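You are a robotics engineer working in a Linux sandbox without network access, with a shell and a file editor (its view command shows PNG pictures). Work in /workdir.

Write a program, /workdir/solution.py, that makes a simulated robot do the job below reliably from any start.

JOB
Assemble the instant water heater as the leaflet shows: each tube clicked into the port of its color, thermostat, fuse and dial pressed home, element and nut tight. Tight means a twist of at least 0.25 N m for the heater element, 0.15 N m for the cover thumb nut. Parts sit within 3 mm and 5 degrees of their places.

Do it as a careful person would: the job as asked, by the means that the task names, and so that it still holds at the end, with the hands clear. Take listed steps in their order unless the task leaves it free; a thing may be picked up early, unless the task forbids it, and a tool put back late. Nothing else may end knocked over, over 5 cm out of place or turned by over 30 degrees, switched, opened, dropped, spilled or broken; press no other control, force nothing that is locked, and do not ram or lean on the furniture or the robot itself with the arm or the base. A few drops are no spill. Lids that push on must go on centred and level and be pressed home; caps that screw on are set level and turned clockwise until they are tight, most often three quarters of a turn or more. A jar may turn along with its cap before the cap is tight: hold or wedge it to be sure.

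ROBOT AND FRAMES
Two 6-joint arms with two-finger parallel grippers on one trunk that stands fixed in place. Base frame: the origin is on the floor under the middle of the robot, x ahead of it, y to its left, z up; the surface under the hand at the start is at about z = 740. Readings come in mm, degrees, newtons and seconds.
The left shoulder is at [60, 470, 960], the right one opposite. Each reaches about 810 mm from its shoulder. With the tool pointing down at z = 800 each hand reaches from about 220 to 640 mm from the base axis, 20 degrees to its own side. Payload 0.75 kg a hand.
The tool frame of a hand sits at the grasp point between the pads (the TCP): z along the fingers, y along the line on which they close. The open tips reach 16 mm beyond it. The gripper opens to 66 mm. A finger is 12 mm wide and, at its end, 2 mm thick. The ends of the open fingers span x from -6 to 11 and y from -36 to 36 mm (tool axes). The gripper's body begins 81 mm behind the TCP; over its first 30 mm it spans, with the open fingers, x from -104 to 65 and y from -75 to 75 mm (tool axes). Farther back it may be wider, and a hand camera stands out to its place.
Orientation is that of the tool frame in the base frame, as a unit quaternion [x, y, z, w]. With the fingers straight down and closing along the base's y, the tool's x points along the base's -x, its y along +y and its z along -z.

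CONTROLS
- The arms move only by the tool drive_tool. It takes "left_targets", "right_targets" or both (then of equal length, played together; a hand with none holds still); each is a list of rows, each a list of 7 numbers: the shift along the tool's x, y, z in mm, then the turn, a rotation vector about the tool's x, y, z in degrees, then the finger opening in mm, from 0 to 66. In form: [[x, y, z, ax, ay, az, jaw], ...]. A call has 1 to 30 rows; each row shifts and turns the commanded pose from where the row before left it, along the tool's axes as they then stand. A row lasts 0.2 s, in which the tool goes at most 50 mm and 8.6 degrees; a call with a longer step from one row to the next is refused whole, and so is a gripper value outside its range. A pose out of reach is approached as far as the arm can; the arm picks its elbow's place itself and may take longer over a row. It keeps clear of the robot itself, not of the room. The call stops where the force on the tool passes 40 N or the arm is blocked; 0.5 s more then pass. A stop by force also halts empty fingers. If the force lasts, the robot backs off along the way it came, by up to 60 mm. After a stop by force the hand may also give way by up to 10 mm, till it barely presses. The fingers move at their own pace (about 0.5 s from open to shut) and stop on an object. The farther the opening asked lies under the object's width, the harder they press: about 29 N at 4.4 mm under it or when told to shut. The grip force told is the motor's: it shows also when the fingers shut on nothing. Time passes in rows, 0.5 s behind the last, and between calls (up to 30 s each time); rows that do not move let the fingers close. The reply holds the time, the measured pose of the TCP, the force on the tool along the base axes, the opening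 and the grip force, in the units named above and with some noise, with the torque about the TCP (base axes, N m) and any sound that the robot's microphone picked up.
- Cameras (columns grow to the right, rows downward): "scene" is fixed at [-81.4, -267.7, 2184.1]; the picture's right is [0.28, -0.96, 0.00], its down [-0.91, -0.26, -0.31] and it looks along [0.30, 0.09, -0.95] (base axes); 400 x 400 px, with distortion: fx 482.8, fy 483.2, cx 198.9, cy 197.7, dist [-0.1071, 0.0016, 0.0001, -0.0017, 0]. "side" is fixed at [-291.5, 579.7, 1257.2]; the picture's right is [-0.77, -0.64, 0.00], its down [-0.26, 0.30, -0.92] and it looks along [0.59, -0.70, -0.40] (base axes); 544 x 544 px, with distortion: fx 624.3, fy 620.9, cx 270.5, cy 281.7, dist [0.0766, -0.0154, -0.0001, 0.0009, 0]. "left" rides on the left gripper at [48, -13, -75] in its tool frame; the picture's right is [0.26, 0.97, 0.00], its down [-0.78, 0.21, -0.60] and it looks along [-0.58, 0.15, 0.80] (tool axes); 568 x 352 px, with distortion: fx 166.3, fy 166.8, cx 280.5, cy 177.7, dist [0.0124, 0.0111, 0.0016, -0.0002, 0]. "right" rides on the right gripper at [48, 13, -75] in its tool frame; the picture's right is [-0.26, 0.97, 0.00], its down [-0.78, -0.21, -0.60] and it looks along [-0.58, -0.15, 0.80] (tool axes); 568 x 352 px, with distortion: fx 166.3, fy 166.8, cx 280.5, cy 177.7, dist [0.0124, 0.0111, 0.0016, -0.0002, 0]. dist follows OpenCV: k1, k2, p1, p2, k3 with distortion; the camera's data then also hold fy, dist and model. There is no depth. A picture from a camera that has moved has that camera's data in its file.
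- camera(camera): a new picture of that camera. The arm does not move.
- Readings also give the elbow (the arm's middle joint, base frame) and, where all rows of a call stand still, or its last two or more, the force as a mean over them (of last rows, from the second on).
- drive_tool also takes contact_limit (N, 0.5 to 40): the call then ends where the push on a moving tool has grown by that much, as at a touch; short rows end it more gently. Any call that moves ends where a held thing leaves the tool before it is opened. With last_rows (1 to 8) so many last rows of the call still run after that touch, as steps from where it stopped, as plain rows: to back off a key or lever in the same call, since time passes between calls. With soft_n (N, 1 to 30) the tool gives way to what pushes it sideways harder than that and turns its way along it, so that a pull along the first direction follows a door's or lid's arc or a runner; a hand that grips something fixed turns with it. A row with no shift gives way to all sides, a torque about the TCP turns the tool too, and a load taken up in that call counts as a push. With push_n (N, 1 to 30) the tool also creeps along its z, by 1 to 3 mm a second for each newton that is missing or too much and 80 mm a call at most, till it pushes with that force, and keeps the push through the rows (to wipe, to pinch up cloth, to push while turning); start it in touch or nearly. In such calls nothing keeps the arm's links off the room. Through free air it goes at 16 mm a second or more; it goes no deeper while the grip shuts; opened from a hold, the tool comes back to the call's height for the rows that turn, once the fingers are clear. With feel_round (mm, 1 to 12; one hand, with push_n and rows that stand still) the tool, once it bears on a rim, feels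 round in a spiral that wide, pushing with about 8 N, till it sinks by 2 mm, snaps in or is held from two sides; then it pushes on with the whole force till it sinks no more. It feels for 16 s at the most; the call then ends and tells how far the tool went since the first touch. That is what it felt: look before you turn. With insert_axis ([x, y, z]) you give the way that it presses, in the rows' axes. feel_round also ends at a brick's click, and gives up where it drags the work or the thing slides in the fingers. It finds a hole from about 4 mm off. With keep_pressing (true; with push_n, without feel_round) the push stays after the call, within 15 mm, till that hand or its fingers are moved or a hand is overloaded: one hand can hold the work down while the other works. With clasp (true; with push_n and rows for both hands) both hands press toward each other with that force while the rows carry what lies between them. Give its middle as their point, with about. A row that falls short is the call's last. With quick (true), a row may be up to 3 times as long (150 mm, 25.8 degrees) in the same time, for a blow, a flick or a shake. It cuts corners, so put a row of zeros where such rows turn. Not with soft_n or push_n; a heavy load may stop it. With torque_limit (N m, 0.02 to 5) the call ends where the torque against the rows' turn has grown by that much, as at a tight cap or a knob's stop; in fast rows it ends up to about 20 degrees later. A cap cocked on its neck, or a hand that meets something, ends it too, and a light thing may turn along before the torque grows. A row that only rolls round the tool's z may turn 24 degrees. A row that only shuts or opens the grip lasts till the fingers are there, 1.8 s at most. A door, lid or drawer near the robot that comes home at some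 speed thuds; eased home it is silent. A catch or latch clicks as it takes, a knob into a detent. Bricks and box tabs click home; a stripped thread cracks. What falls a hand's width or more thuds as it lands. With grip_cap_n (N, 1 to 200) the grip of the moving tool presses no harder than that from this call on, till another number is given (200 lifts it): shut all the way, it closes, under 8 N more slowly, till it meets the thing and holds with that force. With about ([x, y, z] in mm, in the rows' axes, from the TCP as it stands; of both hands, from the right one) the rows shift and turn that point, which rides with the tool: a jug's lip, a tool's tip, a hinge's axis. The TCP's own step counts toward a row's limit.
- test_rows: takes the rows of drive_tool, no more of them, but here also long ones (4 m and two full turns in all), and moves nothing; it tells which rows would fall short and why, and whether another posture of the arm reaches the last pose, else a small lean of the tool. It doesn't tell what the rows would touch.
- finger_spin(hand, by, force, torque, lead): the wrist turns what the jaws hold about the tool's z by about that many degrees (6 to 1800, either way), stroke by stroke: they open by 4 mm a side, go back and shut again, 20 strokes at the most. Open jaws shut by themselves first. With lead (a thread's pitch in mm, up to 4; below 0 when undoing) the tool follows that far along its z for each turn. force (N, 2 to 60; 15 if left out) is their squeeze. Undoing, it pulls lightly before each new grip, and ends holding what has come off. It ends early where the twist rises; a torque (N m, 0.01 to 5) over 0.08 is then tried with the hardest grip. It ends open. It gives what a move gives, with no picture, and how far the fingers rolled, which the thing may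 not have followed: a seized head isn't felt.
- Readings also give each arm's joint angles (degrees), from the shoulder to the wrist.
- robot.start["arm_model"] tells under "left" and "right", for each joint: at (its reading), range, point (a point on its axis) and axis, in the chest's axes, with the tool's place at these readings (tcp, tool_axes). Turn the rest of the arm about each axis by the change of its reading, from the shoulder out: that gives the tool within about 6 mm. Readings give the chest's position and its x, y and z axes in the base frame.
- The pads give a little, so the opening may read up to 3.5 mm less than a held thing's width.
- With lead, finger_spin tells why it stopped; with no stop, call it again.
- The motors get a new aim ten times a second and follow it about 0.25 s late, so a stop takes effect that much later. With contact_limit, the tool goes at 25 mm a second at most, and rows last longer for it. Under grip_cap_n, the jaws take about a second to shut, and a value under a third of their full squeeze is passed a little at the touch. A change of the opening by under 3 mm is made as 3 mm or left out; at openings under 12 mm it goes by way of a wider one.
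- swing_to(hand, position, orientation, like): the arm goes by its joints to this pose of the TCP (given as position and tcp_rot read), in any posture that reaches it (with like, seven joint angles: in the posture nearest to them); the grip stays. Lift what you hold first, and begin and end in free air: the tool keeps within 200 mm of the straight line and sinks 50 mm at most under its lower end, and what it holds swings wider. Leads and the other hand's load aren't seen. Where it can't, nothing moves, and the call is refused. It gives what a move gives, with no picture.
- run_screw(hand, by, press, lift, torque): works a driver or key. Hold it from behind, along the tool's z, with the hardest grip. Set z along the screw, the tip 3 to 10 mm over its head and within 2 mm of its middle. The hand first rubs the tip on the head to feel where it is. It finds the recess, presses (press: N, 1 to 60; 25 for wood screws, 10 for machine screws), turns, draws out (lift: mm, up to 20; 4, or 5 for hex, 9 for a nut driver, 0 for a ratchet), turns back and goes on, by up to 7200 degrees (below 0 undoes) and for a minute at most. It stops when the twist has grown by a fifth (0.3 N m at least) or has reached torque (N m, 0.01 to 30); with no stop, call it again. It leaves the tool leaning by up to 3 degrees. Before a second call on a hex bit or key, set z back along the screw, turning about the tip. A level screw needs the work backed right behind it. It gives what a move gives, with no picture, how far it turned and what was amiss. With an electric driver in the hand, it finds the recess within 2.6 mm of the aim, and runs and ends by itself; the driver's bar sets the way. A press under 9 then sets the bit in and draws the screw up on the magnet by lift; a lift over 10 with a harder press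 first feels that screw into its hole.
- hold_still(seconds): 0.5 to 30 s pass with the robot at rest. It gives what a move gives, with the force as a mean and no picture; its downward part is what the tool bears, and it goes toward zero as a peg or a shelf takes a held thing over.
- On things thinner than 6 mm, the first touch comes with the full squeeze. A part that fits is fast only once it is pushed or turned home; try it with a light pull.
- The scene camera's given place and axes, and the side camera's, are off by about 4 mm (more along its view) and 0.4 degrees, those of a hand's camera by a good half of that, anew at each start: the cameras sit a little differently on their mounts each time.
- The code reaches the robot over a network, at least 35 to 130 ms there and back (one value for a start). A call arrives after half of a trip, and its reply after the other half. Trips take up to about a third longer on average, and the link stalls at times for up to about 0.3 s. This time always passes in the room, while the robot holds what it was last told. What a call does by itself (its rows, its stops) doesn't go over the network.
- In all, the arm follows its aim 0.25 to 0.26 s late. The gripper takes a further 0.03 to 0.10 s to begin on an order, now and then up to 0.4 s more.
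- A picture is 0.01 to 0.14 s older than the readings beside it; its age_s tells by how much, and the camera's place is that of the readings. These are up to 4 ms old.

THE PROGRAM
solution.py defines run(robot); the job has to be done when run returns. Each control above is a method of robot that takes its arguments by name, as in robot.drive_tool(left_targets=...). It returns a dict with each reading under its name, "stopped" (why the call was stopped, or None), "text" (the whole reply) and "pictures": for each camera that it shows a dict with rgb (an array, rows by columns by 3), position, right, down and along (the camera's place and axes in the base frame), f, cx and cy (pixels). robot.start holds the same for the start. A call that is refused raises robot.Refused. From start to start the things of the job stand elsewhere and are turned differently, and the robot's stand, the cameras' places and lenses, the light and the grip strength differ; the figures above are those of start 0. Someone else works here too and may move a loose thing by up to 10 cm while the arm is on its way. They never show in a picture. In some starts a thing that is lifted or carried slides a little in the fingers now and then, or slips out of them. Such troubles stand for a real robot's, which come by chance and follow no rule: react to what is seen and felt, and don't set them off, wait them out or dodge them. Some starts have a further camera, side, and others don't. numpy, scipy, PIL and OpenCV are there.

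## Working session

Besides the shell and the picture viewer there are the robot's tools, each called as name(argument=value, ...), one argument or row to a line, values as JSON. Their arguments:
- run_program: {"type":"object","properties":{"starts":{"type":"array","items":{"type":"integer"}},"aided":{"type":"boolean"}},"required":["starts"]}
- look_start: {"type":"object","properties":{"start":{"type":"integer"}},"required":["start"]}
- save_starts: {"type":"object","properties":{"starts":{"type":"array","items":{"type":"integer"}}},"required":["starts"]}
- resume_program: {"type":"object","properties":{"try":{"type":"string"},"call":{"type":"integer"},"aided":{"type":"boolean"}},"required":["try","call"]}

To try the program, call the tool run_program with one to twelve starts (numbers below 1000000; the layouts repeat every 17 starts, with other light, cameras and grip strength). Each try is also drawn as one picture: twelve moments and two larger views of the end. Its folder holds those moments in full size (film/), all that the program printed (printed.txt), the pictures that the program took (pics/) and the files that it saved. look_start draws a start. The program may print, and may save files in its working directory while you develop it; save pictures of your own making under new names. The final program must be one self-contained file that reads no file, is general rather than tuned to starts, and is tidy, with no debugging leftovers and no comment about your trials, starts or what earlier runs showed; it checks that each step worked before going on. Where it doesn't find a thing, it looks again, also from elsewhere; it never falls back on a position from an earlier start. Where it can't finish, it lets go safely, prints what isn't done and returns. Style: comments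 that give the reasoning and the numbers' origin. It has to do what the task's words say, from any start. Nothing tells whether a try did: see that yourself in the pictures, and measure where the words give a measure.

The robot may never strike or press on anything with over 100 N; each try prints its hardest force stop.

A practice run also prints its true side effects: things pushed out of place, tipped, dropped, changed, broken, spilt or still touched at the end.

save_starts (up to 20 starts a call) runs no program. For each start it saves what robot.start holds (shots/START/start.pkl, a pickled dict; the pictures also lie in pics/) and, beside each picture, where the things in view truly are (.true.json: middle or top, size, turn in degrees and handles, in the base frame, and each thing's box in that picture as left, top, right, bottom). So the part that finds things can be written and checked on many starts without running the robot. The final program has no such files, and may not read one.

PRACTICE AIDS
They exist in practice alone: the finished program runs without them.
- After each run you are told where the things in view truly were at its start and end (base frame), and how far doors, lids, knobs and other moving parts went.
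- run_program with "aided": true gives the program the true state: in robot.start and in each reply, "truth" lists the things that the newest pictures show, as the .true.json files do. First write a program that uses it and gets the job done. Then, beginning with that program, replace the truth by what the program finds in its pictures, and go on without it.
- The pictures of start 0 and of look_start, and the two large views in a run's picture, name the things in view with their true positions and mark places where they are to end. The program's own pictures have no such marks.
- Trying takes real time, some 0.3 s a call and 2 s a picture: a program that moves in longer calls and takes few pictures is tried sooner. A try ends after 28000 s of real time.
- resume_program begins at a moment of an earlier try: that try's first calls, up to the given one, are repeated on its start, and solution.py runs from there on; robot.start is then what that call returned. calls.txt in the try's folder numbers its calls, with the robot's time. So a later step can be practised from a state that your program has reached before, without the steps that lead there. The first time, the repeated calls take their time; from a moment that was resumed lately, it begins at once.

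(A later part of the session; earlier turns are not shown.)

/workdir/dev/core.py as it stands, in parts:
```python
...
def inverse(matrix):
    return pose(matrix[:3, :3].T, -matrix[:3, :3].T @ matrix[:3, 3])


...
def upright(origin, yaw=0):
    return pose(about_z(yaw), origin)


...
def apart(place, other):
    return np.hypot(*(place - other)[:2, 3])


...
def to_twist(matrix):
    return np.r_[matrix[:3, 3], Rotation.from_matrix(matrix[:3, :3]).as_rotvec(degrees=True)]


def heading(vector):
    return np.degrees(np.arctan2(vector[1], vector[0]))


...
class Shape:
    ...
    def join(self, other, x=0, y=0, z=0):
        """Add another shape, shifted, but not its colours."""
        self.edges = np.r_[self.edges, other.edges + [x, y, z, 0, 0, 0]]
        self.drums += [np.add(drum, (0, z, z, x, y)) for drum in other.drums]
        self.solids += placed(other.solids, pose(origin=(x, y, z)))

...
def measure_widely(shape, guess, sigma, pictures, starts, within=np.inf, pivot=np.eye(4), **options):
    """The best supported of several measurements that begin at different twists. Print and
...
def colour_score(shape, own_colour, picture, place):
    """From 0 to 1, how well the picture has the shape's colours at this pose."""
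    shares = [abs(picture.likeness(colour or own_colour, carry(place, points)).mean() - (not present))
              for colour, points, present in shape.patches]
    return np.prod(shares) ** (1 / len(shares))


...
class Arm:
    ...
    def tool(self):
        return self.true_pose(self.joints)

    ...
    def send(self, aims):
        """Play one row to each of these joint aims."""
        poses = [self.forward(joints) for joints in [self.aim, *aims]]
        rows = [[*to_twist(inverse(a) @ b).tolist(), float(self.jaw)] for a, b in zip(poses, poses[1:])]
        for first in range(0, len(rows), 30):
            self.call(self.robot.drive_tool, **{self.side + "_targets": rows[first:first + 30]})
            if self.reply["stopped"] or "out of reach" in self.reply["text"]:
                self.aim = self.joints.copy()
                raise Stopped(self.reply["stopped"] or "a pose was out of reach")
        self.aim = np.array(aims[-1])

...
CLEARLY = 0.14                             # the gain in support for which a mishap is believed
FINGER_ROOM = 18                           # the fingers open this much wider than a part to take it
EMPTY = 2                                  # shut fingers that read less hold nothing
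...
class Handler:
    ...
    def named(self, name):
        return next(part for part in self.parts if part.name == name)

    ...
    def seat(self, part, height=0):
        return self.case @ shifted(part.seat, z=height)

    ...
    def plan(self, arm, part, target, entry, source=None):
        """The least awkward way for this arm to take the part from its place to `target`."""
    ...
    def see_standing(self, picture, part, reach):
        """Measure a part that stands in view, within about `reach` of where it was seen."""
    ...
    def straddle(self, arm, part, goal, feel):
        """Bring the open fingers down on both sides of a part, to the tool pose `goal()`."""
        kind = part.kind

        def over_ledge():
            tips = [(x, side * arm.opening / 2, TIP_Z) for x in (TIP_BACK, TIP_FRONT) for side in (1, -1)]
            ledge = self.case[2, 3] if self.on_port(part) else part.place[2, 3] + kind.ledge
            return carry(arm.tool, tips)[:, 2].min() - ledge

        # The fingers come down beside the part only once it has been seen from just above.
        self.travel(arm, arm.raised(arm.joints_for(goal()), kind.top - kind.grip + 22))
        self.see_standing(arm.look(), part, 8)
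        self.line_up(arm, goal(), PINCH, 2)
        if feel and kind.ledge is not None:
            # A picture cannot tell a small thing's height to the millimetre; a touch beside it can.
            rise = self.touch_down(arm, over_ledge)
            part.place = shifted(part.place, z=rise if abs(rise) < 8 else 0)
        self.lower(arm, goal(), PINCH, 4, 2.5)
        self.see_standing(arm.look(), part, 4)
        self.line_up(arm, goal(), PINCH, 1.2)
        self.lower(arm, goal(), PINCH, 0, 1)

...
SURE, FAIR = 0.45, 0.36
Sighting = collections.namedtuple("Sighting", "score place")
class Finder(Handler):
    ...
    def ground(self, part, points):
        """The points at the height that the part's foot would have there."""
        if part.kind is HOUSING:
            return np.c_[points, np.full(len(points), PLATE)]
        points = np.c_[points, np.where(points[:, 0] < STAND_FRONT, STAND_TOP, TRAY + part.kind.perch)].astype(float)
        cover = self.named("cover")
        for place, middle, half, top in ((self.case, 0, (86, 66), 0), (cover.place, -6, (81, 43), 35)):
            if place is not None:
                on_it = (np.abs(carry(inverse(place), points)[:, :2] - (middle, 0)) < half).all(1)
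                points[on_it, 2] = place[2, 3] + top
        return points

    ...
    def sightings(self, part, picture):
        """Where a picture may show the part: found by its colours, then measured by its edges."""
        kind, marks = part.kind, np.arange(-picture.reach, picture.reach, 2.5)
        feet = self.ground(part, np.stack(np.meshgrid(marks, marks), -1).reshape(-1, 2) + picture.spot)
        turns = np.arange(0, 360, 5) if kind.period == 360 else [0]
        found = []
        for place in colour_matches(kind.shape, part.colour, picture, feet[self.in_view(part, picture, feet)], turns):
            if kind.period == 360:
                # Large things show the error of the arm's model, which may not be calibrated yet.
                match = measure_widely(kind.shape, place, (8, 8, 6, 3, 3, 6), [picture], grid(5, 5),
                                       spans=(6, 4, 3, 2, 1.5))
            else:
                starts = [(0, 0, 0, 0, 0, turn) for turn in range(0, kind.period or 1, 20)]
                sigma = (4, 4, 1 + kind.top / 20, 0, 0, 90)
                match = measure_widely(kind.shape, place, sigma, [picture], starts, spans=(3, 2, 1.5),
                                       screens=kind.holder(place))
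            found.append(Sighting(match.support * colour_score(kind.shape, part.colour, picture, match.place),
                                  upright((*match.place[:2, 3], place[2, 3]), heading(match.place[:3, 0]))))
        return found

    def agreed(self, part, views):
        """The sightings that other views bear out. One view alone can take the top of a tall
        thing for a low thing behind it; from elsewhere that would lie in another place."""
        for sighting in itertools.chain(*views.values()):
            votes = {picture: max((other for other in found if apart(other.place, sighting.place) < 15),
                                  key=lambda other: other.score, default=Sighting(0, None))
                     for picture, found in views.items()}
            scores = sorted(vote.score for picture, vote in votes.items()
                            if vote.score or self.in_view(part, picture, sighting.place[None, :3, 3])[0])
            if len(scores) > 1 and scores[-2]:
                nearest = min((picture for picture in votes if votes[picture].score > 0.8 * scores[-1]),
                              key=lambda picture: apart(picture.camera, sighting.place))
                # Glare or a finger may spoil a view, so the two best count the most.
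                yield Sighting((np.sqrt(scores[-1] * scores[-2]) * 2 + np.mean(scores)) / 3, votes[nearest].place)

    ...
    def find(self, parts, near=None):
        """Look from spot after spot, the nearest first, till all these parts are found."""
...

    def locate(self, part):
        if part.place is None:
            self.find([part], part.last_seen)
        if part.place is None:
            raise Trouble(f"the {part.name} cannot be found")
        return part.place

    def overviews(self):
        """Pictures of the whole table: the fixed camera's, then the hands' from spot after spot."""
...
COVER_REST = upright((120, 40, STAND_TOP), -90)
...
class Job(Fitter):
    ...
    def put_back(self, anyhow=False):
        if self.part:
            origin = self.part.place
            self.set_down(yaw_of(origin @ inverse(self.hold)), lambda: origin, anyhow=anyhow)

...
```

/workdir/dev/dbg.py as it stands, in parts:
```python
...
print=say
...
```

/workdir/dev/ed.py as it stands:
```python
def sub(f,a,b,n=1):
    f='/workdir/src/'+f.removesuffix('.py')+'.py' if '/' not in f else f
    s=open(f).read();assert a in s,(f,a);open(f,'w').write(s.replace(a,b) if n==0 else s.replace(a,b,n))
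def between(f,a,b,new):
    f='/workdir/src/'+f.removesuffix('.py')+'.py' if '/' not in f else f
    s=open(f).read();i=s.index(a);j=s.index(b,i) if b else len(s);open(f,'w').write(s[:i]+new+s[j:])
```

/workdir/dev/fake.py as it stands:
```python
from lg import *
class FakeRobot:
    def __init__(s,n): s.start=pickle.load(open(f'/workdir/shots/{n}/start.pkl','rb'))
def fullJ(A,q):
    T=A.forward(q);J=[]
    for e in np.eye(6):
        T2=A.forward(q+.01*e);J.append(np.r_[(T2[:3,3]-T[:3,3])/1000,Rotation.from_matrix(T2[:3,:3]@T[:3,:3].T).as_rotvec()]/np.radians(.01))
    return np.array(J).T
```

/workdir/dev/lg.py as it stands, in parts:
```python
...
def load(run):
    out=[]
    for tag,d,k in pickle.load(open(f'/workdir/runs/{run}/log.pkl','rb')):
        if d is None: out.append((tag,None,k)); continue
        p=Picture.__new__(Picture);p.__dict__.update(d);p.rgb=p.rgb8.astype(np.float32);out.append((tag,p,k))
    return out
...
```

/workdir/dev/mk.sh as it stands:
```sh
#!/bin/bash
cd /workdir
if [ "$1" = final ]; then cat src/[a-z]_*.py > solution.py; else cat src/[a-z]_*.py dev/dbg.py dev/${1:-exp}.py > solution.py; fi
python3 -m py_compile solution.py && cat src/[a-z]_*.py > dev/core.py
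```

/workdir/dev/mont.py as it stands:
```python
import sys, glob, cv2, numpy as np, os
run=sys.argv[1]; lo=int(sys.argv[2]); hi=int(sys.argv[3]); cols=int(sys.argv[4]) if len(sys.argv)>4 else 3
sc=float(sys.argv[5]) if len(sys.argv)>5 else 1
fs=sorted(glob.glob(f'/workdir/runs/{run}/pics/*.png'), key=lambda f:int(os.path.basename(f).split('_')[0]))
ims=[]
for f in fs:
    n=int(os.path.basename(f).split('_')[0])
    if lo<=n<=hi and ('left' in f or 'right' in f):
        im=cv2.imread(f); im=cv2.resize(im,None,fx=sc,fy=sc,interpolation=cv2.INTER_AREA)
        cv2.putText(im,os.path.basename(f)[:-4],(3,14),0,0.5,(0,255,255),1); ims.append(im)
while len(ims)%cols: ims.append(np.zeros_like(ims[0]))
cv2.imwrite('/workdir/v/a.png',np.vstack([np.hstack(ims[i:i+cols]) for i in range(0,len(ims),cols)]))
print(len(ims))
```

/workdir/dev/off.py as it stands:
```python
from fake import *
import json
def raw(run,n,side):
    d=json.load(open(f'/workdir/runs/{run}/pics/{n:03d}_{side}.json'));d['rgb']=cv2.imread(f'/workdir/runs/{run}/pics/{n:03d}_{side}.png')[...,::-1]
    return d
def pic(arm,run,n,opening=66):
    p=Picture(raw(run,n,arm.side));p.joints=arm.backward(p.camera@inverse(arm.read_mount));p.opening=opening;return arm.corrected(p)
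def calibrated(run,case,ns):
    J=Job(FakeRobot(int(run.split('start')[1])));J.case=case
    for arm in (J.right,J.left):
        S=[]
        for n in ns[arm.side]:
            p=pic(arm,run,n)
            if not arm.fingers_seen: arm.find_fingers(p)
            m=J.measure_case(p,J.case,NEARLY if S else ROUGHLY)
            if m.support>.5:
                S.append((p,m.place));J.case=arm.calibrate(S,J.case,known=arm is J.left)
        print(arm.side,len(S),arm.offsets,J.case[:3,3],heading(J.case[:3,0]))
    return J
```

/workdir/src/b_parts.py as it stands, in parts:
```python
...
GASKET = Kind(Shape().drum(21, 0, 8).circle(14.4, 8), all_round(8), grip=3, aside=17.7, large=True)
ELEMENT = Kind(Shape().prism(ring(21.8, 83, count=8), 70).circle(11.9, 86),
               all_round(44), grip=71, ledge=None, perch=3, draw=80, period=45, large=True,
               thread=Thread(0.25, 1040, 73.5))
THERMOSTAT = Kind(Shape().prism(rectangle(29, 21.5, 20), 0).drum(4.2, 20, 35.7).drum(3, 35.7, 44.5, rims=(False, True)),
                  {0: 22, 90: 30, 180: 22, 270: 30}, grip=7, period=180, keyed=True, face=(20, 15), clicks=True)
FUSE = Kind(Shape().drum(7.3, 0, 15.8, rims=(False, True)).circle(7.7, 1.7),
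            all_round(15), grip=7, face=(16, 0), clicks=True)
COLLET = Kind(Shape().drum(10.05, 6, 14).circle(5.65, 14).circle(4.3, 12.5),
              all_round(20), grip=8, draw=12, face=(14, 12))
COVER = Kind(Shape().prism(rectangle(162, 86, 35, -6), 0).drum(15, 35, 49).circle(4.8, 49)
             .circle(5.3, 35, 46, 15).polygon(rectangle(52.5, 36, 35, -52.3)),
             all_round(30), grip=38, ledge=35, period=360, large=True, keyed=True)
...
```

View /workdir/v/a.png

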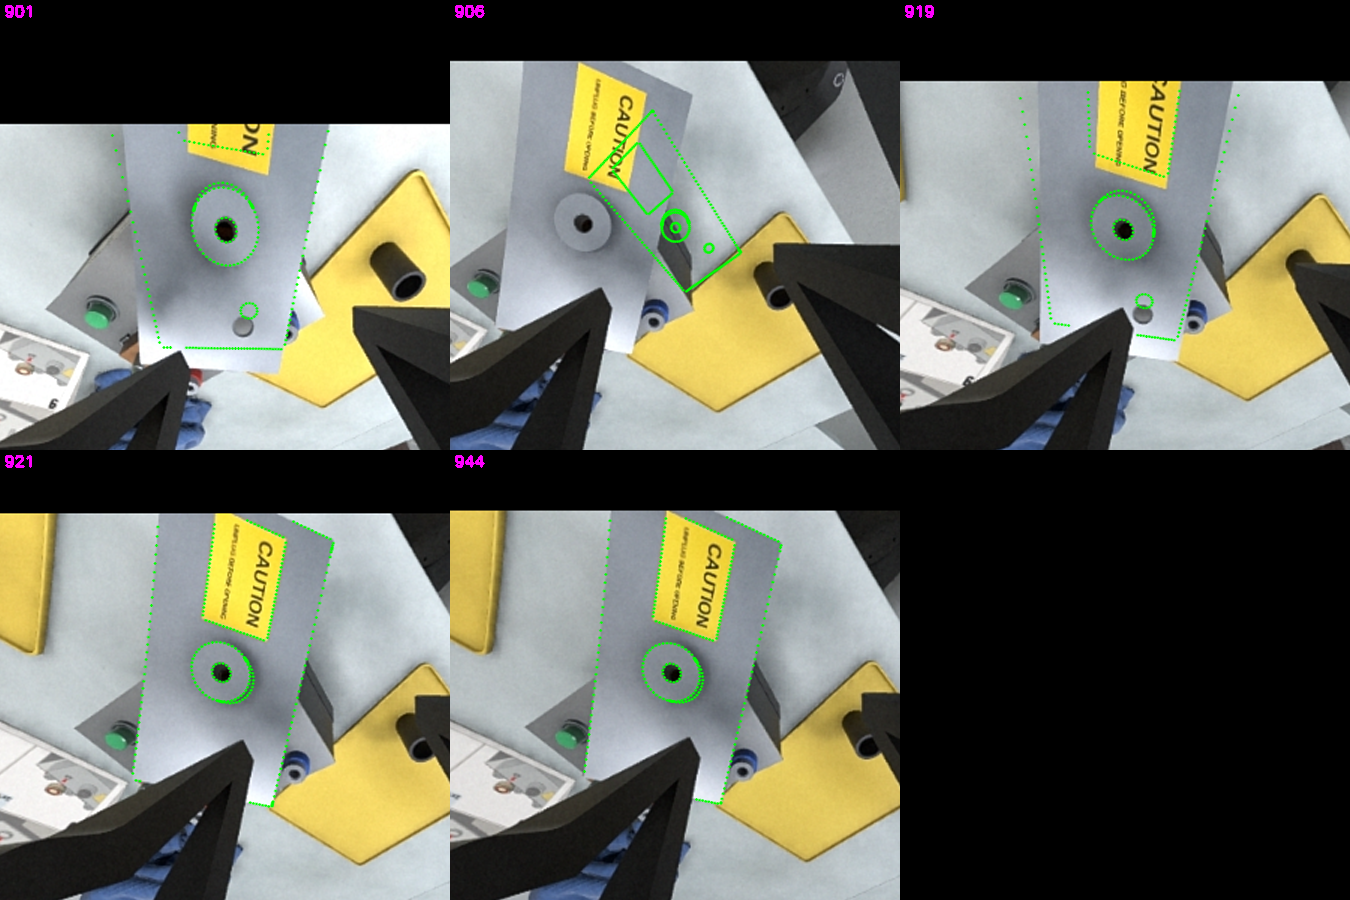

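```bash
cd /workdir/runs; for d in 0[12]*_start* 03*_start*; do f=$d/say.txt; [ -f $f ] || f=$d/printed.txt; n=$(grep -c -E "left the tool|left the fingers" $f 2>/dev/null); if [ "${n:-0}" -gt 0 ]; then echo "== $d"; grep -E -A3 "left the tool|left the fingers" $f | cut -c1-170 | head -8; fi; done | head -120; echo; for d in 039*; do echo "$d: $(cat $d/printed.txt | cut -c1-100| tr '\n' '|' | cut -c1-300)"; done
```

```text
== 019_start12
   ! 521 stopped in row 5 (right hand): the held thing left the tool; the commanded pose is now the measured one
FAILED stopped in row 5 (right hand): the held thing left the tool; the commanded pose is now the measured one ile "solution.py", line 1083, in attempt;ile "solution.py",
thermostat stage 5.6 0 0 -90
  touch_down left -0.7
  grip 20.8 33.0
== 020_start3
   ! 109 stopped in row 6 (left hand): the held thing left the tool; the commanded pose is now the measured one
 1102, in run; 1181, in main; 1167, in stage; 936, in set_down; 924, in approach; 756, in travel; 572, in travel; 536, in follow; 509, in send; <run_path>.Stopped: stoppe
== 021_start3
   ! 619 stopped in row 4 (right hand): the held thing left the tool; the commanded pose is now the measured one
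  RETRY element stopped in row 4 (right hand): the held thing left the tool; the comma 619 ['fit', 'screw', 'roll', 'ease', 'send']
   now [471.0, 0.0, 861.0] [818.0, 904.0] -95.0 was [470. -22. 823.]
   ! 641 stopped in row 10 (right hand): the held thing left the tool; the commanded pose is now the measured one
  RETRY element stopped in row 10 (right hand): the held thing left the tool; the comm 641 ['fit', 'pick', 'pick', 'slide', 'follow', 'send']
   now [470.0, -1.0, 861.0] [818.0, 904.0] -97.0 was [476.  -4. 818.]
   ! 660 stopped in row 10 (right hand): the held thing left the tool; the commanded pose is now the measured one
  RETRY element stopped in row 10 (right hand): the held thing left the tool; the comm 660 ['fit', 'pick', 'pick', 'slide', 'follow', 'send']
== 025_start1
   ! 195 stopped in row 11 (left hand): the held thing left the tool; the commanded pose is now the measured one
Trouble: stopped in row 11 (left hand): the held thing left the tool; the commanded pose is now the measured one.
   t 195  ['install', 'fetch', 'take', 'pick', 'slide', 'follow', 'send']
ele:l6+0.6
   ! 524 stopped in row 6 (left hand): the held thing left the tool; the commanded pose is now the measured one
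Trouble: stopped in row 6 (left hand): the held thing left the tool; the commanded pose is now the measured one.
   t 524  ['rest_cover', 'set_down', 'approach', 'travel', 'move', 'travel', 'follow', 'send']
the:r0+c
== 025_start13
   ! 946 stopped in row 6 (right hand): the held thing left the tool; the commanded pose is now the measured one
col:r0+-0.4
   ! 1039 stopped in row 6 (right hand): the force on the tool passed its limit at 40 N (the readings are from after the stop); the commanded pose is now the measured one
col:r0+0.9
== 025_start14
   ! 1163 stopped in row 9 (right hand): the held thing left the tool; the commanded pose is now the measured one
Trouble: stopped in row 9 (right hand): the held thing left the tool; the commanded pose is now the measured one.
   t 1163 +++++ ['install', 'insert', 'si', 'slide_in', 'circle', 'send']
fus:r0--+c
col:r0+-1.0
== 026_start1
   ! 483 stopped in row 6 (left hand): the held thing left the tool; the commanded pose is now the measured one
Trouble: stopped in row 6 (left hand): the held thing left the tool; the commanded pose is now the measured one.
   t 483  ['rest_cover', 'set_down', 'approach', 'travel', 'move', 'travel', 'follow', 'send']
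Trouble: the cover is not where it was seen.
   t 514  ['rest_cover', 'take', 'pick', 'straddle', 'ss', 'see_standing']
== 026_start11
   ! 530 stopped in row 4 (right hand): the held thing left the tool; the commanded pose is now the measured one
Trouble: stopped in row 4 (right hand): the held thing left the tool; the commanded pose is now the measured one.
   t 530 + ['install', 'screw', 'stroke', 'roll', 'send']
ele:r150.6
Trouble: the thermostat is not where it was seen.
== 026_start2
   ! 144 stopped in row 6 (left hand): the held thing left the tool; the commanded pose is now the measured one
Trouble: stopped in row 6 (left hand): the held thing left the tool; the commanded pose is now the measured one.
   t 144  ['rest_cover', 'set_down', 'approach', 'travel', 'move', 'travel', 'follow', 'send']
gas:r0+0.2
   ! 367 stopped in row 7 (right hand): the held thing left the tool; the commanded pose is now the measured one
Trouble: stopped in row 7 (right hand): the held thing left the tool; the commanded pose is now the measured one.
   t 367  ['install', 'put_in', 'fetch', 'take', 'pick', 'slide', 'follow', 'send']
ele:r15+1.0
== 026_start7
   ! 2131 stopped in row 4 (right hand): the held thing left the tool; the commanded pose is now the measured one
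Trouble: stopped in row 4 (right hand): the held thing left the tool; the commanded pose is now the measured one.
   t 2131 + ['install', 'screw', 'stroke', 'roll', 'send']
thu:r6uu-0.7
   ! 2239 heard: pop
== 031_start23
   ! 235 stopped in row 6 (left hand): the held thing left the tool; the commanded pose is now the measured one
Trouble: stopped in row 6 (left hand): the held thing left the tool; the commanded pose is now the measured one.
   t 235  ['rest_cover', 'set_down', 'approach', 'hover', 'travel', 'move', 'travel', 'follow', 'send']
Trouble: the gasket does not go into its seat.
   t 533 ------- ['install', 'put_in']
== 039_start51
Trouble: stopped in row 11 (right hand): the held thing left the tool; the commanded pose is now the measured one.
Trouble: stopped in row 3 (right hand): the force on the tool passed its limit at 40 N (the readings are from after the stop); the commanded pose is now the measured one.
== 039_start58
Trouble: stopped in row 17 (right hand): the held thing left the tool; the commanded pose is now the measured one.
Trouble: the cover is not where it was seen.
Trouble: the cover is not where it was seen.
Trouble: the cover is not where it was seen.

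039_start47: Trouble: the thermostat does not go into its seat.|
039_start48: Trouble: the fuse is not where it was seen.|
039_start50: 
039_start51: Trouble: the cover is not where it was seen.|Trouble: stopped in row 11 (right hand): the held thing left the tool; the commanded pose is now the|Trouble: stopped in row 3 (right hand): the force on the tool passed its limit at 40 N (the readings|
039_start53: Trouble: the gasket is not where it was seen.|Trouble: the gasket cannot be found.|Trouble: the gasket cannot be found.|Trouble: the gasket cannot be found.|Trouble: the gasket cannot be found.|Trouble: the gasket cannot be found.|Trouble: the gasket cannot be found.|Trouble: the gasket cannot be fo
039_start58: Trouble: stopped in row 23 (left hand): the arm was blocked; the commanded pose is now the measured |Trouble: the cover is not where it was seen.|Trouble: stopped in row 17 (right hand): the held thing left the tool; the commanded pose is now the|Trouble: the cover is not where it was seen.|Trouble:
039_start59: 
039_start60: 
039_start69: 
039_start71: 
039_start72: Trouble: the thermostat does not go into its seat.|
039_start73: 
```

```bash
cd /workdir; ls dev old | tr '\n' ' '; grep -il "stand" runs/0[01]*/printed.txt runs/0[01]*/say.txt 2>/dev/null | head; grep -h -i -E "itself|robot's own|self" runs/0*/printed.txt runs/0*/say.txt 2>/dev/null | cut -c1-260 | sort | uniq -c | sort -rn | head -12
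```

```text
dev: an1.py an2.py an3.py ba_case.py bias.py case_ba.pkl core.py dbg.py e1.py e2.py e3.py e4.py e5.py e6.py ed.py exp.py exp2.py exp3.py fake.py fd.py fd2.py fing.py fit0.py fs.py fs2.py fs3.py fs4.py full.py geo.py gfit.py hook.py kin0.py lay.py lg.py lib0.py lint.py lq.py mk.sh mkds.py mkres.py mont.py obs12.pkl off.py ov.py refit.py res.pkl res.py res2.py say.sh sheet.py t1.py t10.py t11.py t12.py t13.py t14.py t15.py t16.py t17.py t18.py t19.py t2.py t20.py t21.py t22.py t23.py t24.py t25.py t26.py t27.py t28.py t29.py t3.py t30.py t4.py t5.py t58.py t58b.py t6.py t7.py t8.py t9.py t9b.py vw.py  old: solution_039.py src_024 src_025 src_026 src_027 src_031 src_033 src_039 runs/015_start12/printed.txt
runs/017_start12/printed.txt
runs/017_start7/printed.txt
      3     self.f = self.fun_wrapped(xp_copy(self.x))
      3     self._update_fun()
      3     return self.f(x, *self.args, **self.kwargs)
      3     return np.atleast_1d(self.fun(x))
      3     result = least_squares(errors, np.r_[self.offsets, self.base, np.zeros(13)], loss="soft_l1", f_scale=2)
      2     try: return f(self,*a,**k)
      2     self.send([start + way * share * (2 - share) for share in shares])
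      2     raise Stopped(self.reply["stopped"] or "a pose was out of reach")
```

```bash
cd /workdir; python3 dev/mont.py 039_start58 76 125 4 0.6; sed -n 55,110p runs/039_start58/calls.txt | tr '\n' ';' | sed 's/drive_tool/d/g'; for n in 076 080 086 088 092; do cat runs/039_start58/pics/${n}_left.json | cut -c1-140; echo; done
```

```text
12
55 134.3 s d;56 134.3 s camera;57 139.6 s d;58 139.6 s camera;59 147.2 s d;60 149.9 s d;61 150.0 s camera;62 151.7 s swing_to;63 154.3 s d;64 156.9 s d;65 158.8 s d;66 158.9 s camera;67 161.1 s d;68 161.2 s camera;69 164.4 s d;70 167.2 s d;71 167.2 s camera;72 171.4 s d;73 172.5 s d;74 173.7 s d;75 174.8 s d;76 176.0 s d;77 177.5 s d;78 178.7 s d;79 178.7 s camera;80 180.6 s d;81 182.2 s d;82 183.7 s d;83 185.1 s d;84 186.0 s d;85 187.0 s d;86 188.1 s d;87 189.3 s d;88 190.2 s d;89 191.4 s d;90 193.3 s d;91 196.9 s d;92 202.1 s d;93 202.1 s camera;94 205.3 s d;95 205.3 s camera;96 206.9 s d;97 208.5 s d;98 210.0 s d;99 211.2 s d;100 211.2 s camera;101 212.8 s d;102 214.3 s d;103 215.7 s d;104 216.8 s d;105 218.0 s d;106 219.3 s d;107 220.3 s d;108 222.4 s d;109 223.2 s swing_to;110 225.5 s d;{"position": [295.6, 309.1, 1074.7], "right": [0.2886, 0.9574, 0.0039], "down": [0.7494, -0.2284, 0.6215], "along": [0.5959, -0.1764, -0.783

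{"position": [480.0, 231.8, 903.3], "right": [0.4788, 0.8779, 0.0089], "down": [0.6505, -0.3614, 0.668], "along": [0.5897, -0.3141, -0.7441]

{"position": [449.1, 193.4, 1068.4], "right": [0.317, 0.948, -0.0279], "down": [0.6671, -0.202, 0.717], "along": [0.6741, -0.2458, -0.6965],

{"position": [442.4, 203.2, 1076.2], "right": [0.3033, 0.9529, 0.0071], "down": [0.7482, -0.2428, 0.6174], "along": [0.59, -0.1819, -0.7866]

{"position": [437.1, 266.2, 904.3], "right": [0.4726, 0.8813, 0.0107], "down": [0.646, -0.3546, 0.6759], "along": [0.5995, -0.3125, -0.7369]
```

View /workdir/v/a.png

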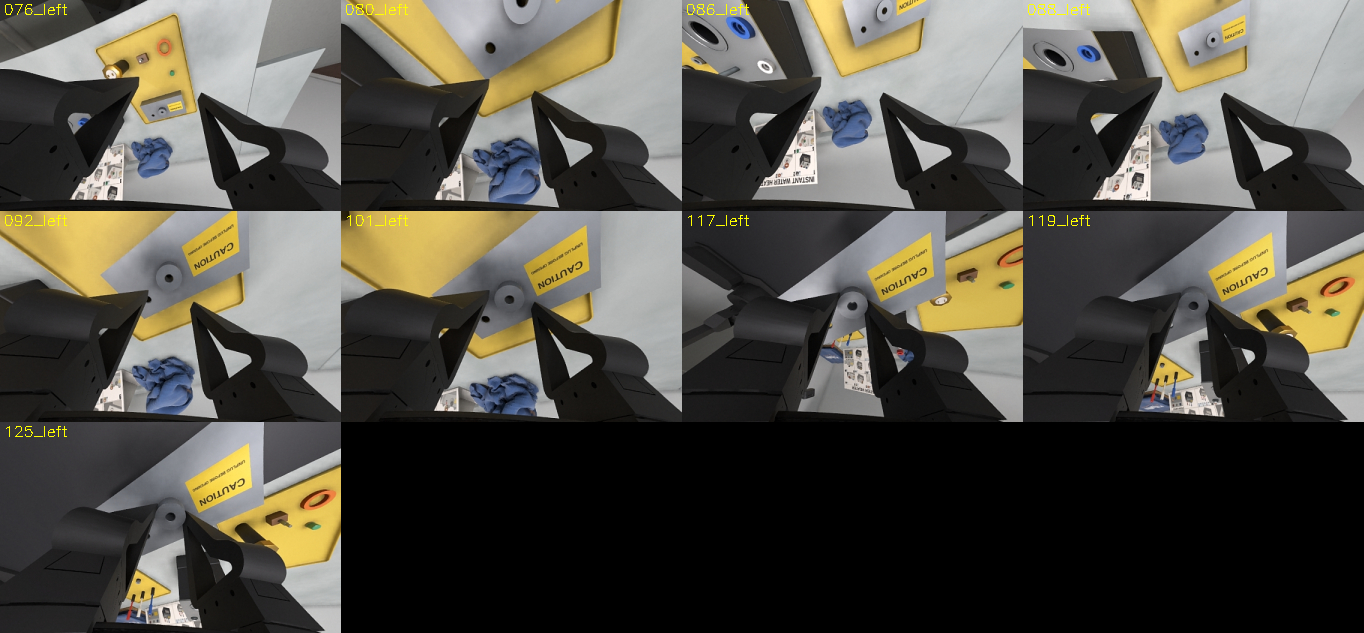

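```bash
cd /workdir; sed -n 1,16p runs/039_start58/calls.txt | tr '\n' ';' | sed 's/drive_tool/d/g'; echo; cd dev; python3 - <<'E'
from fake import *
R=FakeRobot(58)
print(R.start['text'][:900])
E
grep -l "blocked" /workdir/runs/0[23]*/say.txt | while read f; do echo $f; grep -A1 "Trouble.*blocked" $f | cut -c1-150|head -4; done; python3 -c "
import cv2,numpy as np
a=cv2.imread('/workdir/runs/039_start58/pics/000_side.png');b=cv2.resize(cv2.imread('/workdir/runs/039_start58/pics/000_scene.png'),(544,544));c=cv2.resize(cv2.imread('/workdir/runs/039_start58/pics/015_scene.png'),(544,544))
cv2.imwrite('/workdir/v/a.png',np.hstack([cv2.resize(a,(544,544)),b,c]))"
```

```text
1 0.8 s swing_to;2 1.6 s swing_to;3 7.3 s d;4 8.1 s swing_to;5 10.6 s d;6 11.6 s swing_to;7 14.1 s d;8 14.9 s swing_to;9 15.7 s swing_to;10 19.3 s d;11 22.3 s d;12 22.4 s camera;13 27.0 s d;14 27.0 s camera;15 30.9 s d;16 30.9 s camera;
t: 0.0
left_position: [353.9, 5.6, 1001.1]
left_tcp_rot: [0.003, 1.0, 0.013, -0.009]
left_force: [-0.9, 0.3, -0.1]
left_wrist_torque: [0.07, 0.09, 0.02]
left_grip_width: 66.0
left_gripper_force: 0.0
left_joint angles: [57.7, 55.9, 0.0, 10.1, 0.1, 115.8, 57.3]
left_elbow: [211.0, 231.9, 1078.9]
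right_position: [342.4, -333.5, 1120.9]
right_tcp_rot: [-0.001, 1.0, -0.004, -0.008]
right_force: [0.1, -0.4, 1.1]
right_wrist_torque: [0.0, -0.01, -0.02]
right_grip_width: 66.0
right_gripper_force: 0.1
right_joint angles: [25.8, -7.0, 0.0, 86.3, 0.0, 101.8, 25.6]
right_elbow: [79.9, -460.0, 1265.0]
chest position: [-0.0, 0.1, 960.1]
chest axes: [[1.0, 0.0, 0.0], [0.0, 1.0, 0.0], [0.0, 0.0, 1.0]]
```

View /workdir/v/a.png

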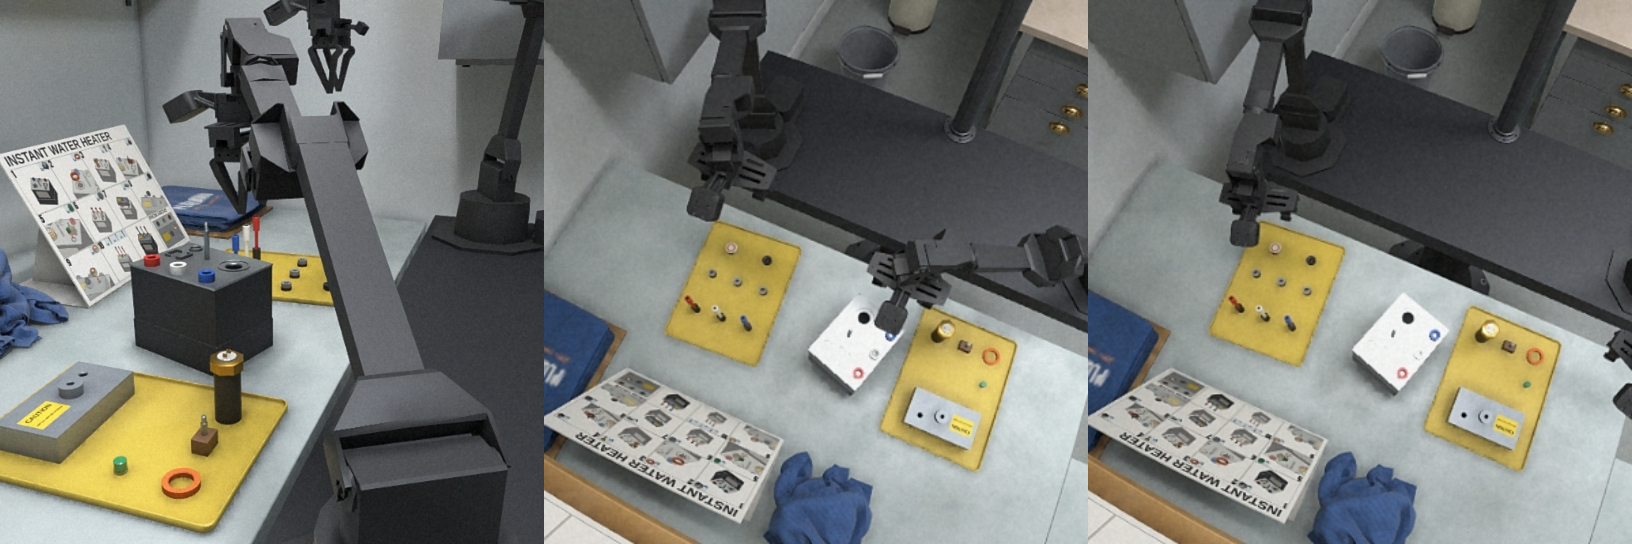

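```bash
cd /workdir; cat src/a_geom.py | sed -n 1,140p; cat dev/res.py | head -30; cat dev/ed.py; grep -n "swing_to" runs/039_start58/calls.txt | sed -n 20,60p | tr '\n' ';'
```

```text
"""Assembles the instant water heater in the leaflet's order: gasket, element, thermostat, fuse,
collets, cover, thumb nut, dial, tubes.

The arms are soft and their readings are some degrees off, so every fine move is measured in a
hand camera's picture, which shows the fingers, the held part and its seat together. A step counts
as done on a click, on the twist of a tight thread, or on a picture of the part down in its seat.
"""
import collections
import dataclasses
import functools
import itertools
import re

import cv2
import numpy as np
from scipy.optimize import least_squares
from scipy.spatial import ConvexHull
from scipy.spatial.transform import Rotation


class Trouble(Exception):
    """A step did not work; the text says what was seen or felt."""


class Stopped(Trouble):
    """The robot ended a move early."""


class GivenUp(Exception):
    """A step failed every time it was tried."""


# ---------------------------------------------------------------- poses
# Poses are 4 x 4 matrices in mm; angles are in degrees throughout.

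def pose(axes=np.eye(3), origin=(0, 0, 0)):
    matrix = np.eye(4)
    matrix[:3, :3], matrix[:3, 3] = axes, origin
    return matrix


def inverse(matrix):
    return pose(matrix[:3, :3].T, -matrix[:3, :3].T @ matrix[:3, 3])


def carry(matrix, points):
    return np.asarray(points, float) @ matrix[:3, :3].T + matrix[:3, 3]


def about_y(angle):
    c, s = np.cos(np.radians(angle)), np.sin(np.radians(angle))
    return np.array([[c, 0, s], [0, 1, 0], [-s, 0, c]])


def about_z(angle):
    c, s = np.cos(np.radians(angle)), np.sin(np.radians(angle))
    return np.array([[c, -s, 0], [s, c, 0], [0, 0, 1]])


def upright(origin, yaw=0):
    return pose(about_z(yaw), origin)


def shifted(matrix, x=0, y=0, z=0):
    return pose(matrix[:3, :3], matrix[:3, 3] + [x, y, z])


def apart(place, other):
    return np.hypot(*(place - other)[:2, 3])


def from_twist(twist):
    """The pose of a shift and a rotation vector."""
    return pose(cv2.Rodrigues(np.radians(np.array(twist[3:], float)))[0], twist[:3])


def to_twist(matrix):
    return np.r_[matrix[:3, 3], Rotation.from_matrix(matrix[:3, :3]).as_rotvec(degrees=True)]


def heading(vector):
    return np.degrees(np.arctan2(vector[1], vector[0]))


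def wrapped(angle, period=360):
    return (angle + period / 2) % period - period / 2


def tool_axes(yaw, lean=0):
    """Fingers down with the camera on the side opposite to `yaw`; `lean` swings the
    fingertips toward `yaw`. The closing line stays level, so a held part stays upright."""
    return about_z(yaw) @ about_y(180 - lean)


# ---------------------------------------------------------------- shapes

def ring(radius, z, x=0, y=0, count=None, start=0):
    """Points round a level circle, about 2 mm apart unless a count is given."""
    count = count or int(np.clip(np.pi * radius, 16, 48))
    angles = np.radians(start + np.arange(count) * 360 / count)
    return np.c_[x + radius * np.cos(angles), y + radius * np.sin(angles), np.full(count, z)]


def arc(points, x, y):
    """Points of a level circle round x and y, with their directions."""
    tangents = np.cross([0, 0, 1], points - [x, y, 0])
    return np.c_[points, tangents / np.linalg.norm(tangents[0])]


def rectangle(length, width, z, x=0, y=0):
    return np.array([[x + a * length / 2, y + b * width / 2, z] for a, b in ((1, 1), (-1, 1), (-1, -1), (1, -1))])


def segment(start, end, spacing=2.0):
    """Points and directions along a straight edge, clear of its corners."""
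    start, way = np.array(start, float), np.subtract(end, start)
    length = np.linalg.norm(way)
    count = int(np.clip(length / spacing, 2, 40))
    shares = (np.arange(count) + 1) / (count + 1)
    return np.c_[start + shares[:, None] * way, np.tile(way / length, (count, 1))]


def solid(points):
    """The convex hull of points as planes (normal, offset); inside is negative."""
    return np.unique(ConvexHull(points).equations.round(6), axis=0)


def box(length, width, foot, top, x=0, y=0):
    return solid(np.r_[rectangle(length, width, foot, x, y), rectangle(length, width, top, x, y)])


def clearance(points, solids):
    """Each point's distance from the nearest solid (never too large)."""
    return np.min([(points @ planes[:, :3].T + planes[:, 3]).max(1) for planes in solids], 0)


def placed(solids, matrix):
    return [planes @ inverse(matrix) for planes in solids]



class Proxy:
    def __init__(s,r,start): s.r,s.start=r,start
    def __getattr__(s,n): return getattr(s.r,n)
def main(robot):
    cfg=pickle.load(open('/workdir/dev/res.pkl','rb'))
    job=Job(Proxy(robot,pickle.load(open(f"/workdir/shots/{cfg['start']}/start.pkl",'rb'))))
    for arm in(job.left,job.right):
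        arm.offsets,arm.base,arm.mount=cfg[arm.side];arm.fingers_seen=True;arm.note(robot.start);arm.aim=arm.joints.copy()
    job.case=cfg['case']
    for part in job.parts:
        if part.name in cfg['loose']: part.place=cfg['loose'][part.name]
        else:
            part.place,part.fitted=job.seat(part),True;part.fast=part.caught=bool(part.kind.clicks or part.kind.thread)
    job.ears.clicks=job.clicks_due();job.left.parked=cfg['side']!='left';job.right.parked=cfg['side']!='right'
    job.carrying=Plan(0,job.right,0,0,0)
    for arm in(job.left,job.right): arm.take_over()
    try:
        for n in cfg['todo']: job.persist(job.named(n),job.install);job.mend()
    except GivenUp: say('gave up')
    job.leave()
def sub(f,a,b,n=1):
    f='/workdir/src/'+f.removesuffix('.py')+'.py' if '/' not in f else f
    s=open(f).read();assert a in s,(f,a);open(f,'w').write(s.replace(a,b) if n==0 else s.replace(a,b,n))
def between(f,a,b,new):
    f='/workdir/src/'+f.removesuffix('.py')+'.py' if '/' not in f else f
    s=open(f).read();i=s.index(a);j=s.index(b,i) if b else len(s);open(f,'w').write(s[:i]+new+s[j:])
583:583 1006.5 s swing_to;618:618 1070.4 s swing_to;635:635 1093.9 s swing_to;670:670 1156.6 s swing_to;707:707 1221.9 s swing_to;722:722 1242.7 s swing_to;761:761 1313.2 s swing_to;795:795 1372.5 s swing_to;809:809 1391.9 s swing_to;836:836 1440.7 s swing_to;849:849 1463.7 s swing_to;872:872 1502.3 s swing_to;893:893 1537.2 s swing_to;918:918 1582.2 s swing_to;947:947 1637.4 s swing_to;958:958 1656.9 s swing_to;976:976 1686.3 s swing_to;989:989 1709.4 s swing_to;1007:1007 1738.4 s swing_to;
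```

```bash
cd /workdir; sed -n 775,800p runs/039_start58/calls.txt | tr '\n' ';' | sed 's/drive_tool/d/g'; cd dev; python3 - <<'E'
from ed import *
sub('a_geom','''def from_twist(twist):''','''def slant(place):
    """How far a pose is from upright."""
    return np.degrees(np.arccos(np.clip(place[2, 2], -1, 1)))


def from_twist(twist):''')
sub('f_hands','''FINGER_ROOM = 18 ''','''ASKEW = 6                                  # a part that slants more does not stand on its foot; the arm errs by less
FINGER_ROOM = 18 ''')
sub('f_hands','''        if feel and kind.ledge is not None:
''','''        if feel and kind.ledge is not None and slant(part.place) < ASKEW:
''')
sub('g_find','''        for place, middle, half, top in ((self.case, 0, (86, 66), 0), (cover.place, -6, (81, 43), 35)):
''','''        # Beside the case the cover's boss is 43 mm off the wall at least; any nearer, it hangs over the edge.
        plate = np.add((86, 66), 30 if part is cover else 0)
        for place, middle, half, top in ((self.case, 0, plate, 0), (cover.place, -6, (81, 43), 35)):
''')
between('g_find','''            found.append(Sighting(match.support * colour''','''    def agreed''','''            seen = upright((*match.place[:2, 3], place[2, 3]), heading(match.place[:3, 0]))
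            if kind is COVER:
                hanging = self.hanging_cover(picture, place, match)
                if hanging:
                    match, seen = hanging, hanging.place
            found.append(Sighting(match.support * colour_score(kind.shape, part.colour, picture, match.place), seen))
        return found

    def hanging_cover(self, picture, guess, level):
        """A cover that slipped from the fingers may lie across something or hang over an edge.
        Returns that measurement if it explains the picture; `level` is the one made for a level cover."""
        if colour_score(COVER.shape, None, picture, guess) < FAIR:
            return None
        match = level
        if level.support < 0.8:
            starts = [(0, 0, z, *tilt, 0) for z in (0, 20) for tilt in ((15, 0), (-15, 0), (0, 15), (0, -15))]
            match = measure_widely(COVER.shape, guess, (15, 15, 20, 20, 20, 10), [picture], starts,
                                   pivot=upright((0, 0, COVER.top)), spans=(9, 6, 4, 3, 2, 1.5))
        return match if match.support > 0.7 and slant(match.place) > ASKEW else None

''')
sub('g_find','''    def locate(self, part):
        if part.place is None:
            self.find''','''    def locate(self, part):
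        cover = self.named("cover")
        if part.place is None:
            # What is missed on the loose cover may have been left behind when someone moved that.
            if (part.last_seen is not None and cover.place is not None and not cover.fitted
                    and apart(upright(part.last_seen), cover.place) < 90):
                self.find([cover], cover.place[:3, 3])
            self.find''')
sub('i_job','''            origin = self.part.place
''','''            hung = self.part.kind is COVER and slant(self.part.place) > ASKEW
            origin = COVER_REST if hung else self.part.place
''')
E
cd ..; dev/mk.sh final; cd dev; cat > t58c.py <<'E'
from off import *
import time
run='039_start58'
J=calibrated(run,upright((453,-33,880),-17),dict(right=[22,25,28,32,35,37],left=[42,44,47,50,52]))
for p in J.parts:
    if p.kind in (GASKET,ELEMENT,THERMOSTAT,FUSE,COLLET): p.place,p.fitted=J.seat(p),True
c=J.named('cover')
for k in (899,901,903,906,913,915,917,919,921,936,938,940,942,944,983,985,987,989):
    p=pic(J.right,run,k);p.spot=p.tool[:2,3];p.reach=210;t=time.time();S=J.sightings(c,p)
    print(k,round(time.time()-t,1),[(round(float(s.score),2),s.place[:3,3].round().tolist(),round(heading(s.place[:3,0])),round(slant(s.place))) for s in S if s.score>.25])
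    if k==906: P=max(S,key=lambda s:s.score).place
for n in (909,924,932,947,954):
    c.place=P;J.see_standing(pic(J.right,run,n,48),c,8);print(n,to_twist(inverse(P)@c.place))
c.place=P
for arm in (J.right,J.left): print(J.plan(arm,c,J.seat(c),40))
E
python3 t58c.py
```

```text
775 1342.6 s d;776 1343.5 s d;777 1344.7 s d;778 1346.8 s d;779 1349.0 s d;780 1353.2 s d;781 1353.2 s camera;782 1355.6 s d;783 1355.7 s camera;784 1357.3 s d;785 1358.8 s d;786 1358.9 s camera;787 1359.9 s d;788 1361.2 s d;789 1362.4 s d;790 1363.5 s d;791 1367.5 s d;792 1368.8 s d;793 1369.8 s d;794 1371.8 s d;795 1372.5 s swing_to;796 1372.6 s camera;797 1374.8 s d;798 1374.8 s camera;799 1376.0 s d;800 1377.6 s d;right 6 [-0.    0.07 -0.3   2.42  1.18 -2.59] [444.71 -26.01 880.  ] -16.19899285158186
left 5 [ 0.75 -0.15  0.12 -0.79  1.41  1.5 ] [444.71 -26.01 880.  ] -16.200406488704054
899 2.1 []
901 2.0 [(0.62, [383.0, -40.0, 883.0], 28, 24)]
903 2.0 []
906 1.2 [(0.81, [383.0, -40.0, 883.0], 28, 24)]
913 1.9 []
915 1.5 [(0.68, [383.0, -39.0, 883.0], 28, 24)]
917 2.0 [(0.25, [370.0, -45.0, 880.0], 37, 0)]
919 1.3 [(0.65, [383.0, -40.0, 883.0], 28, 24)]
921 1.5 [(0.85, [383.0, -40.0, 883.0], 28, 24)]
936 1.8 []
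938 1.7 [(0.39, [368.0, -47.0, 880.0], 19, 0)]
940 2.0 [(0.28, [373.0, -43.0, 880.0], 37, 0)]
942 1.3 [(0.63, [383.0, -40.0, 883.0], 28, 24)]
944 1.3 [(0.82, [383.0, -40.0, 883.0], 28, 24)]
983 1.6 []
985 2.1 []
987 0.7 []
989 1.0 []
909 [ 0.05 -0.2   0.1   0.    0.    0.11]
924 [ 0.19 -0.2   0.15  0.    0.    0.11]
932 [-0.58  1.78  1.05 -1.56  3.4  -0.85]
947 [0.29 0.04 0.18 0.   0.   0.02]
954 [-0.22  0.25  0.59 -1.54  2.03 -0.77]
Plan(cost=np.float64(6.60621635930349), arm=<core.Arm object at 0x7fa0a2dcca50>, lean=6, turn=60, yaw=np.float64(43.799593511295946))
Plan(cost=np.float64(22.09569350811591), arm=<core.Arm object at 0x7fa09602ba10>, lean=27, turn=315, yaw=np.float64(298.79959351129594))
```

```bash
cd /workdir/dev; python3 - <<'E'
from ed import *
between('g_find','''            if kind is COVER:
                hanging''','''    def agreed''','''            dropped = self.dropped_cover(picture, place, match) if kind is COVER else None
            if dropped:
                match, seen = dropped, dropped.place
            found.append(Sighting(match.support * colour_score(kind.shape, part.colour, picture, match.place), seen))
        return found

    def dropped_cover(self, picture, guess, match):
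        """A cover that slipped from the fingers may lie across other things or hang over an edge.
        If the picture shows that, its measurement; `match` is the one made for a cover that stands."""
        if match.support < 0.8 and colour_score(COVER.shape, None, picture, guess) > FAIR:
            starts = [(0, 0, z, *tilt, 0) for z in (0, 20) for tilt in ((15, 0), (-15, 0), (0, 15), (0, -15))]
            match = measure_widely(COVER.shape, guess, (15, 15, 20, 20, 20, 10), [picture], starts,
                                   pivot=upright((0, 0, COVER.top)), spans=(9, 6, 4, 3, 2, 1.5))
        if match.support > 0.7 and (slant(match.place) > ASKEW or (match.place - guess)[2, 3] > 10):
            return match

''')
E
cat > cmap.py <<'E'
import sys,glob,os
run=sys.argv[1]
ps=sorted([os.path.basename(f)[:-4] for f in glob.glob(f'/workdir/runs/{run}/pics/*.png') if not os.path.basename(f).startswith('000')],key=lambda s:int(s.split('_')[0]))
out=[];i=0
for l in open(f'/workdir/runs/{run}/calls.txt'):
    n,t,_,c=l.split()[:4]
    if c=='camera': c=ps[i];i+=1
    if int(sys.argv[2])<=int(n)<=int(sys.argv[3]): out.append(f"{n} {t} {c.replace('drive_tool','d')}")
print('; '.join(out))
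E
python3 cmap.py 039_start58 790 840; python3 cmap.py 039_start53 1 60 ;python3 cmap.py 039_start53 120 140; cat ../shots/53/pics/000_scene.true.json | python3 -c "
import json,sys
for t in json.load(sys.stdin): print(t['name'],t.get('centre'),t.get('yaw'))"
```

```text
790 1363.5 d; 791 1367.5 d; 792 1368.8 d; 793 1369.8 d; 794 1371.8 d; 795 1372.5 swing_to; 796 1372.6 855_left; 797 1374.8 d; 798 1374.8 857_left; 799 1376.0 d; 800 1377.6 d; 801 1379.3 d; 802 1380.7 d; 803 1382.4 d; 804 1384.2 d; 805 1385.9 d; 806 1387.7 d; 807 1389.2 d; 808 1391.1 d; 809 1391.9 swing_to; 810 1393.1 d; 811 1393.1 871_left; 812 1397.0 d; 813 1401.7 d; 814 1407.9 d; 815 1409.9 d; 816 1409.9 876_right; 817 1414.1 d; 818 1415.2 d; 819 1416.4 d; 820 1417.5 d; 821 1418.7 d; 822 1420.0 d; 823 1420.1 883_right; 824 1422.0 d; 825 1423.6 d; 826 1424.7 d; 827 1425.9 d; 828 1426.8 d; 829 1428.0 d; 830 1429.1 d; 831 1430.1 d; 832 1431.2 d; 833 1433.0 d; 834 1435.6 d; 835 1439.9 d; 836 1440.7 swing_to; 837 1443.3 d; 838 1445.7 d; 839 1445.7 899_right; 840 1448.9 d
1 0.8 swing_to; 2 1.6 swing_to; 3 7.0 d; 4 8.8 d; 5 10.9 d; 6 11.0 007_scene; 7 16.1 d; 8 16.2 010_right; 9 19.6 d; 10 19.7 012_right; 11 26.1 d; 12 26.1 015_right; 13 33.0 d; 14 34.7 d; 15 34.8 019_right; 16 40.1 d; 17 40.1 022_right; 18 43.2 d; 19 43.2 024_right; 20 46.7 d; 21 52.3 d; 22 52.3 029_left; 23 56.4 d; 24 56.4 031_left; 25 60.7 d; 26 60.7 034_left; 27 67.2 d; 28 67.2 037_left; 29 71.5 d; 30 71.6 039_left; 31 76.9 d; 32 78.9 d; 33 78.9 043_right; 34 84.1 d; 35 84.1 046_right; 36 89.4 d; 37 89.5 049_right; 38 94.6 d; 39 94.6 052_right; 40 99.5 d; 41 103.1 d; 42 103.2 056_left; 43 108.8 d; 44 108.8 059_left; 45 114.2 d; 46 114.3 061_left; 47 119.6 d; 48 119.7 064_left; 49 125.8 d; 50 130.7 d; 51 130.7 068_right; 52 138.0 d; 53 142.6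 d; 54 145.3 d; 55 145.4 074_left; 56 149.8 d; 57 150.9 d; 58 152.1 d; 59 153.2 d; 60 154.4 d
120 245.9 d; 121 247.2 d; 122 248.4 d; 123 249.6 d; 124 250.7 d; 125 252.0 d; 126 253.4 d; 127 255.3 d; 128 256.1 swing_to; 129 258.9 d; 130 264.8 d; 131 270.4 d; 132 272.4 d; 133 272.4 163_right; 134 273.7 swing_to; 135 276.3 d; 136 278.1 d; 137 280.1 d; 138 280.1 168_right; 139 282.5 d; 140 282.6 170_rightTraceback (most recent call last):
  File "<string>", line 3, in <module>
    for t in json.load(sys.stdin): print(t['name'],t.get('centre'),t.get('yaw'))
                                         ~^^^^^^^^
TypeError: string indices must be integers, not 'str'
```

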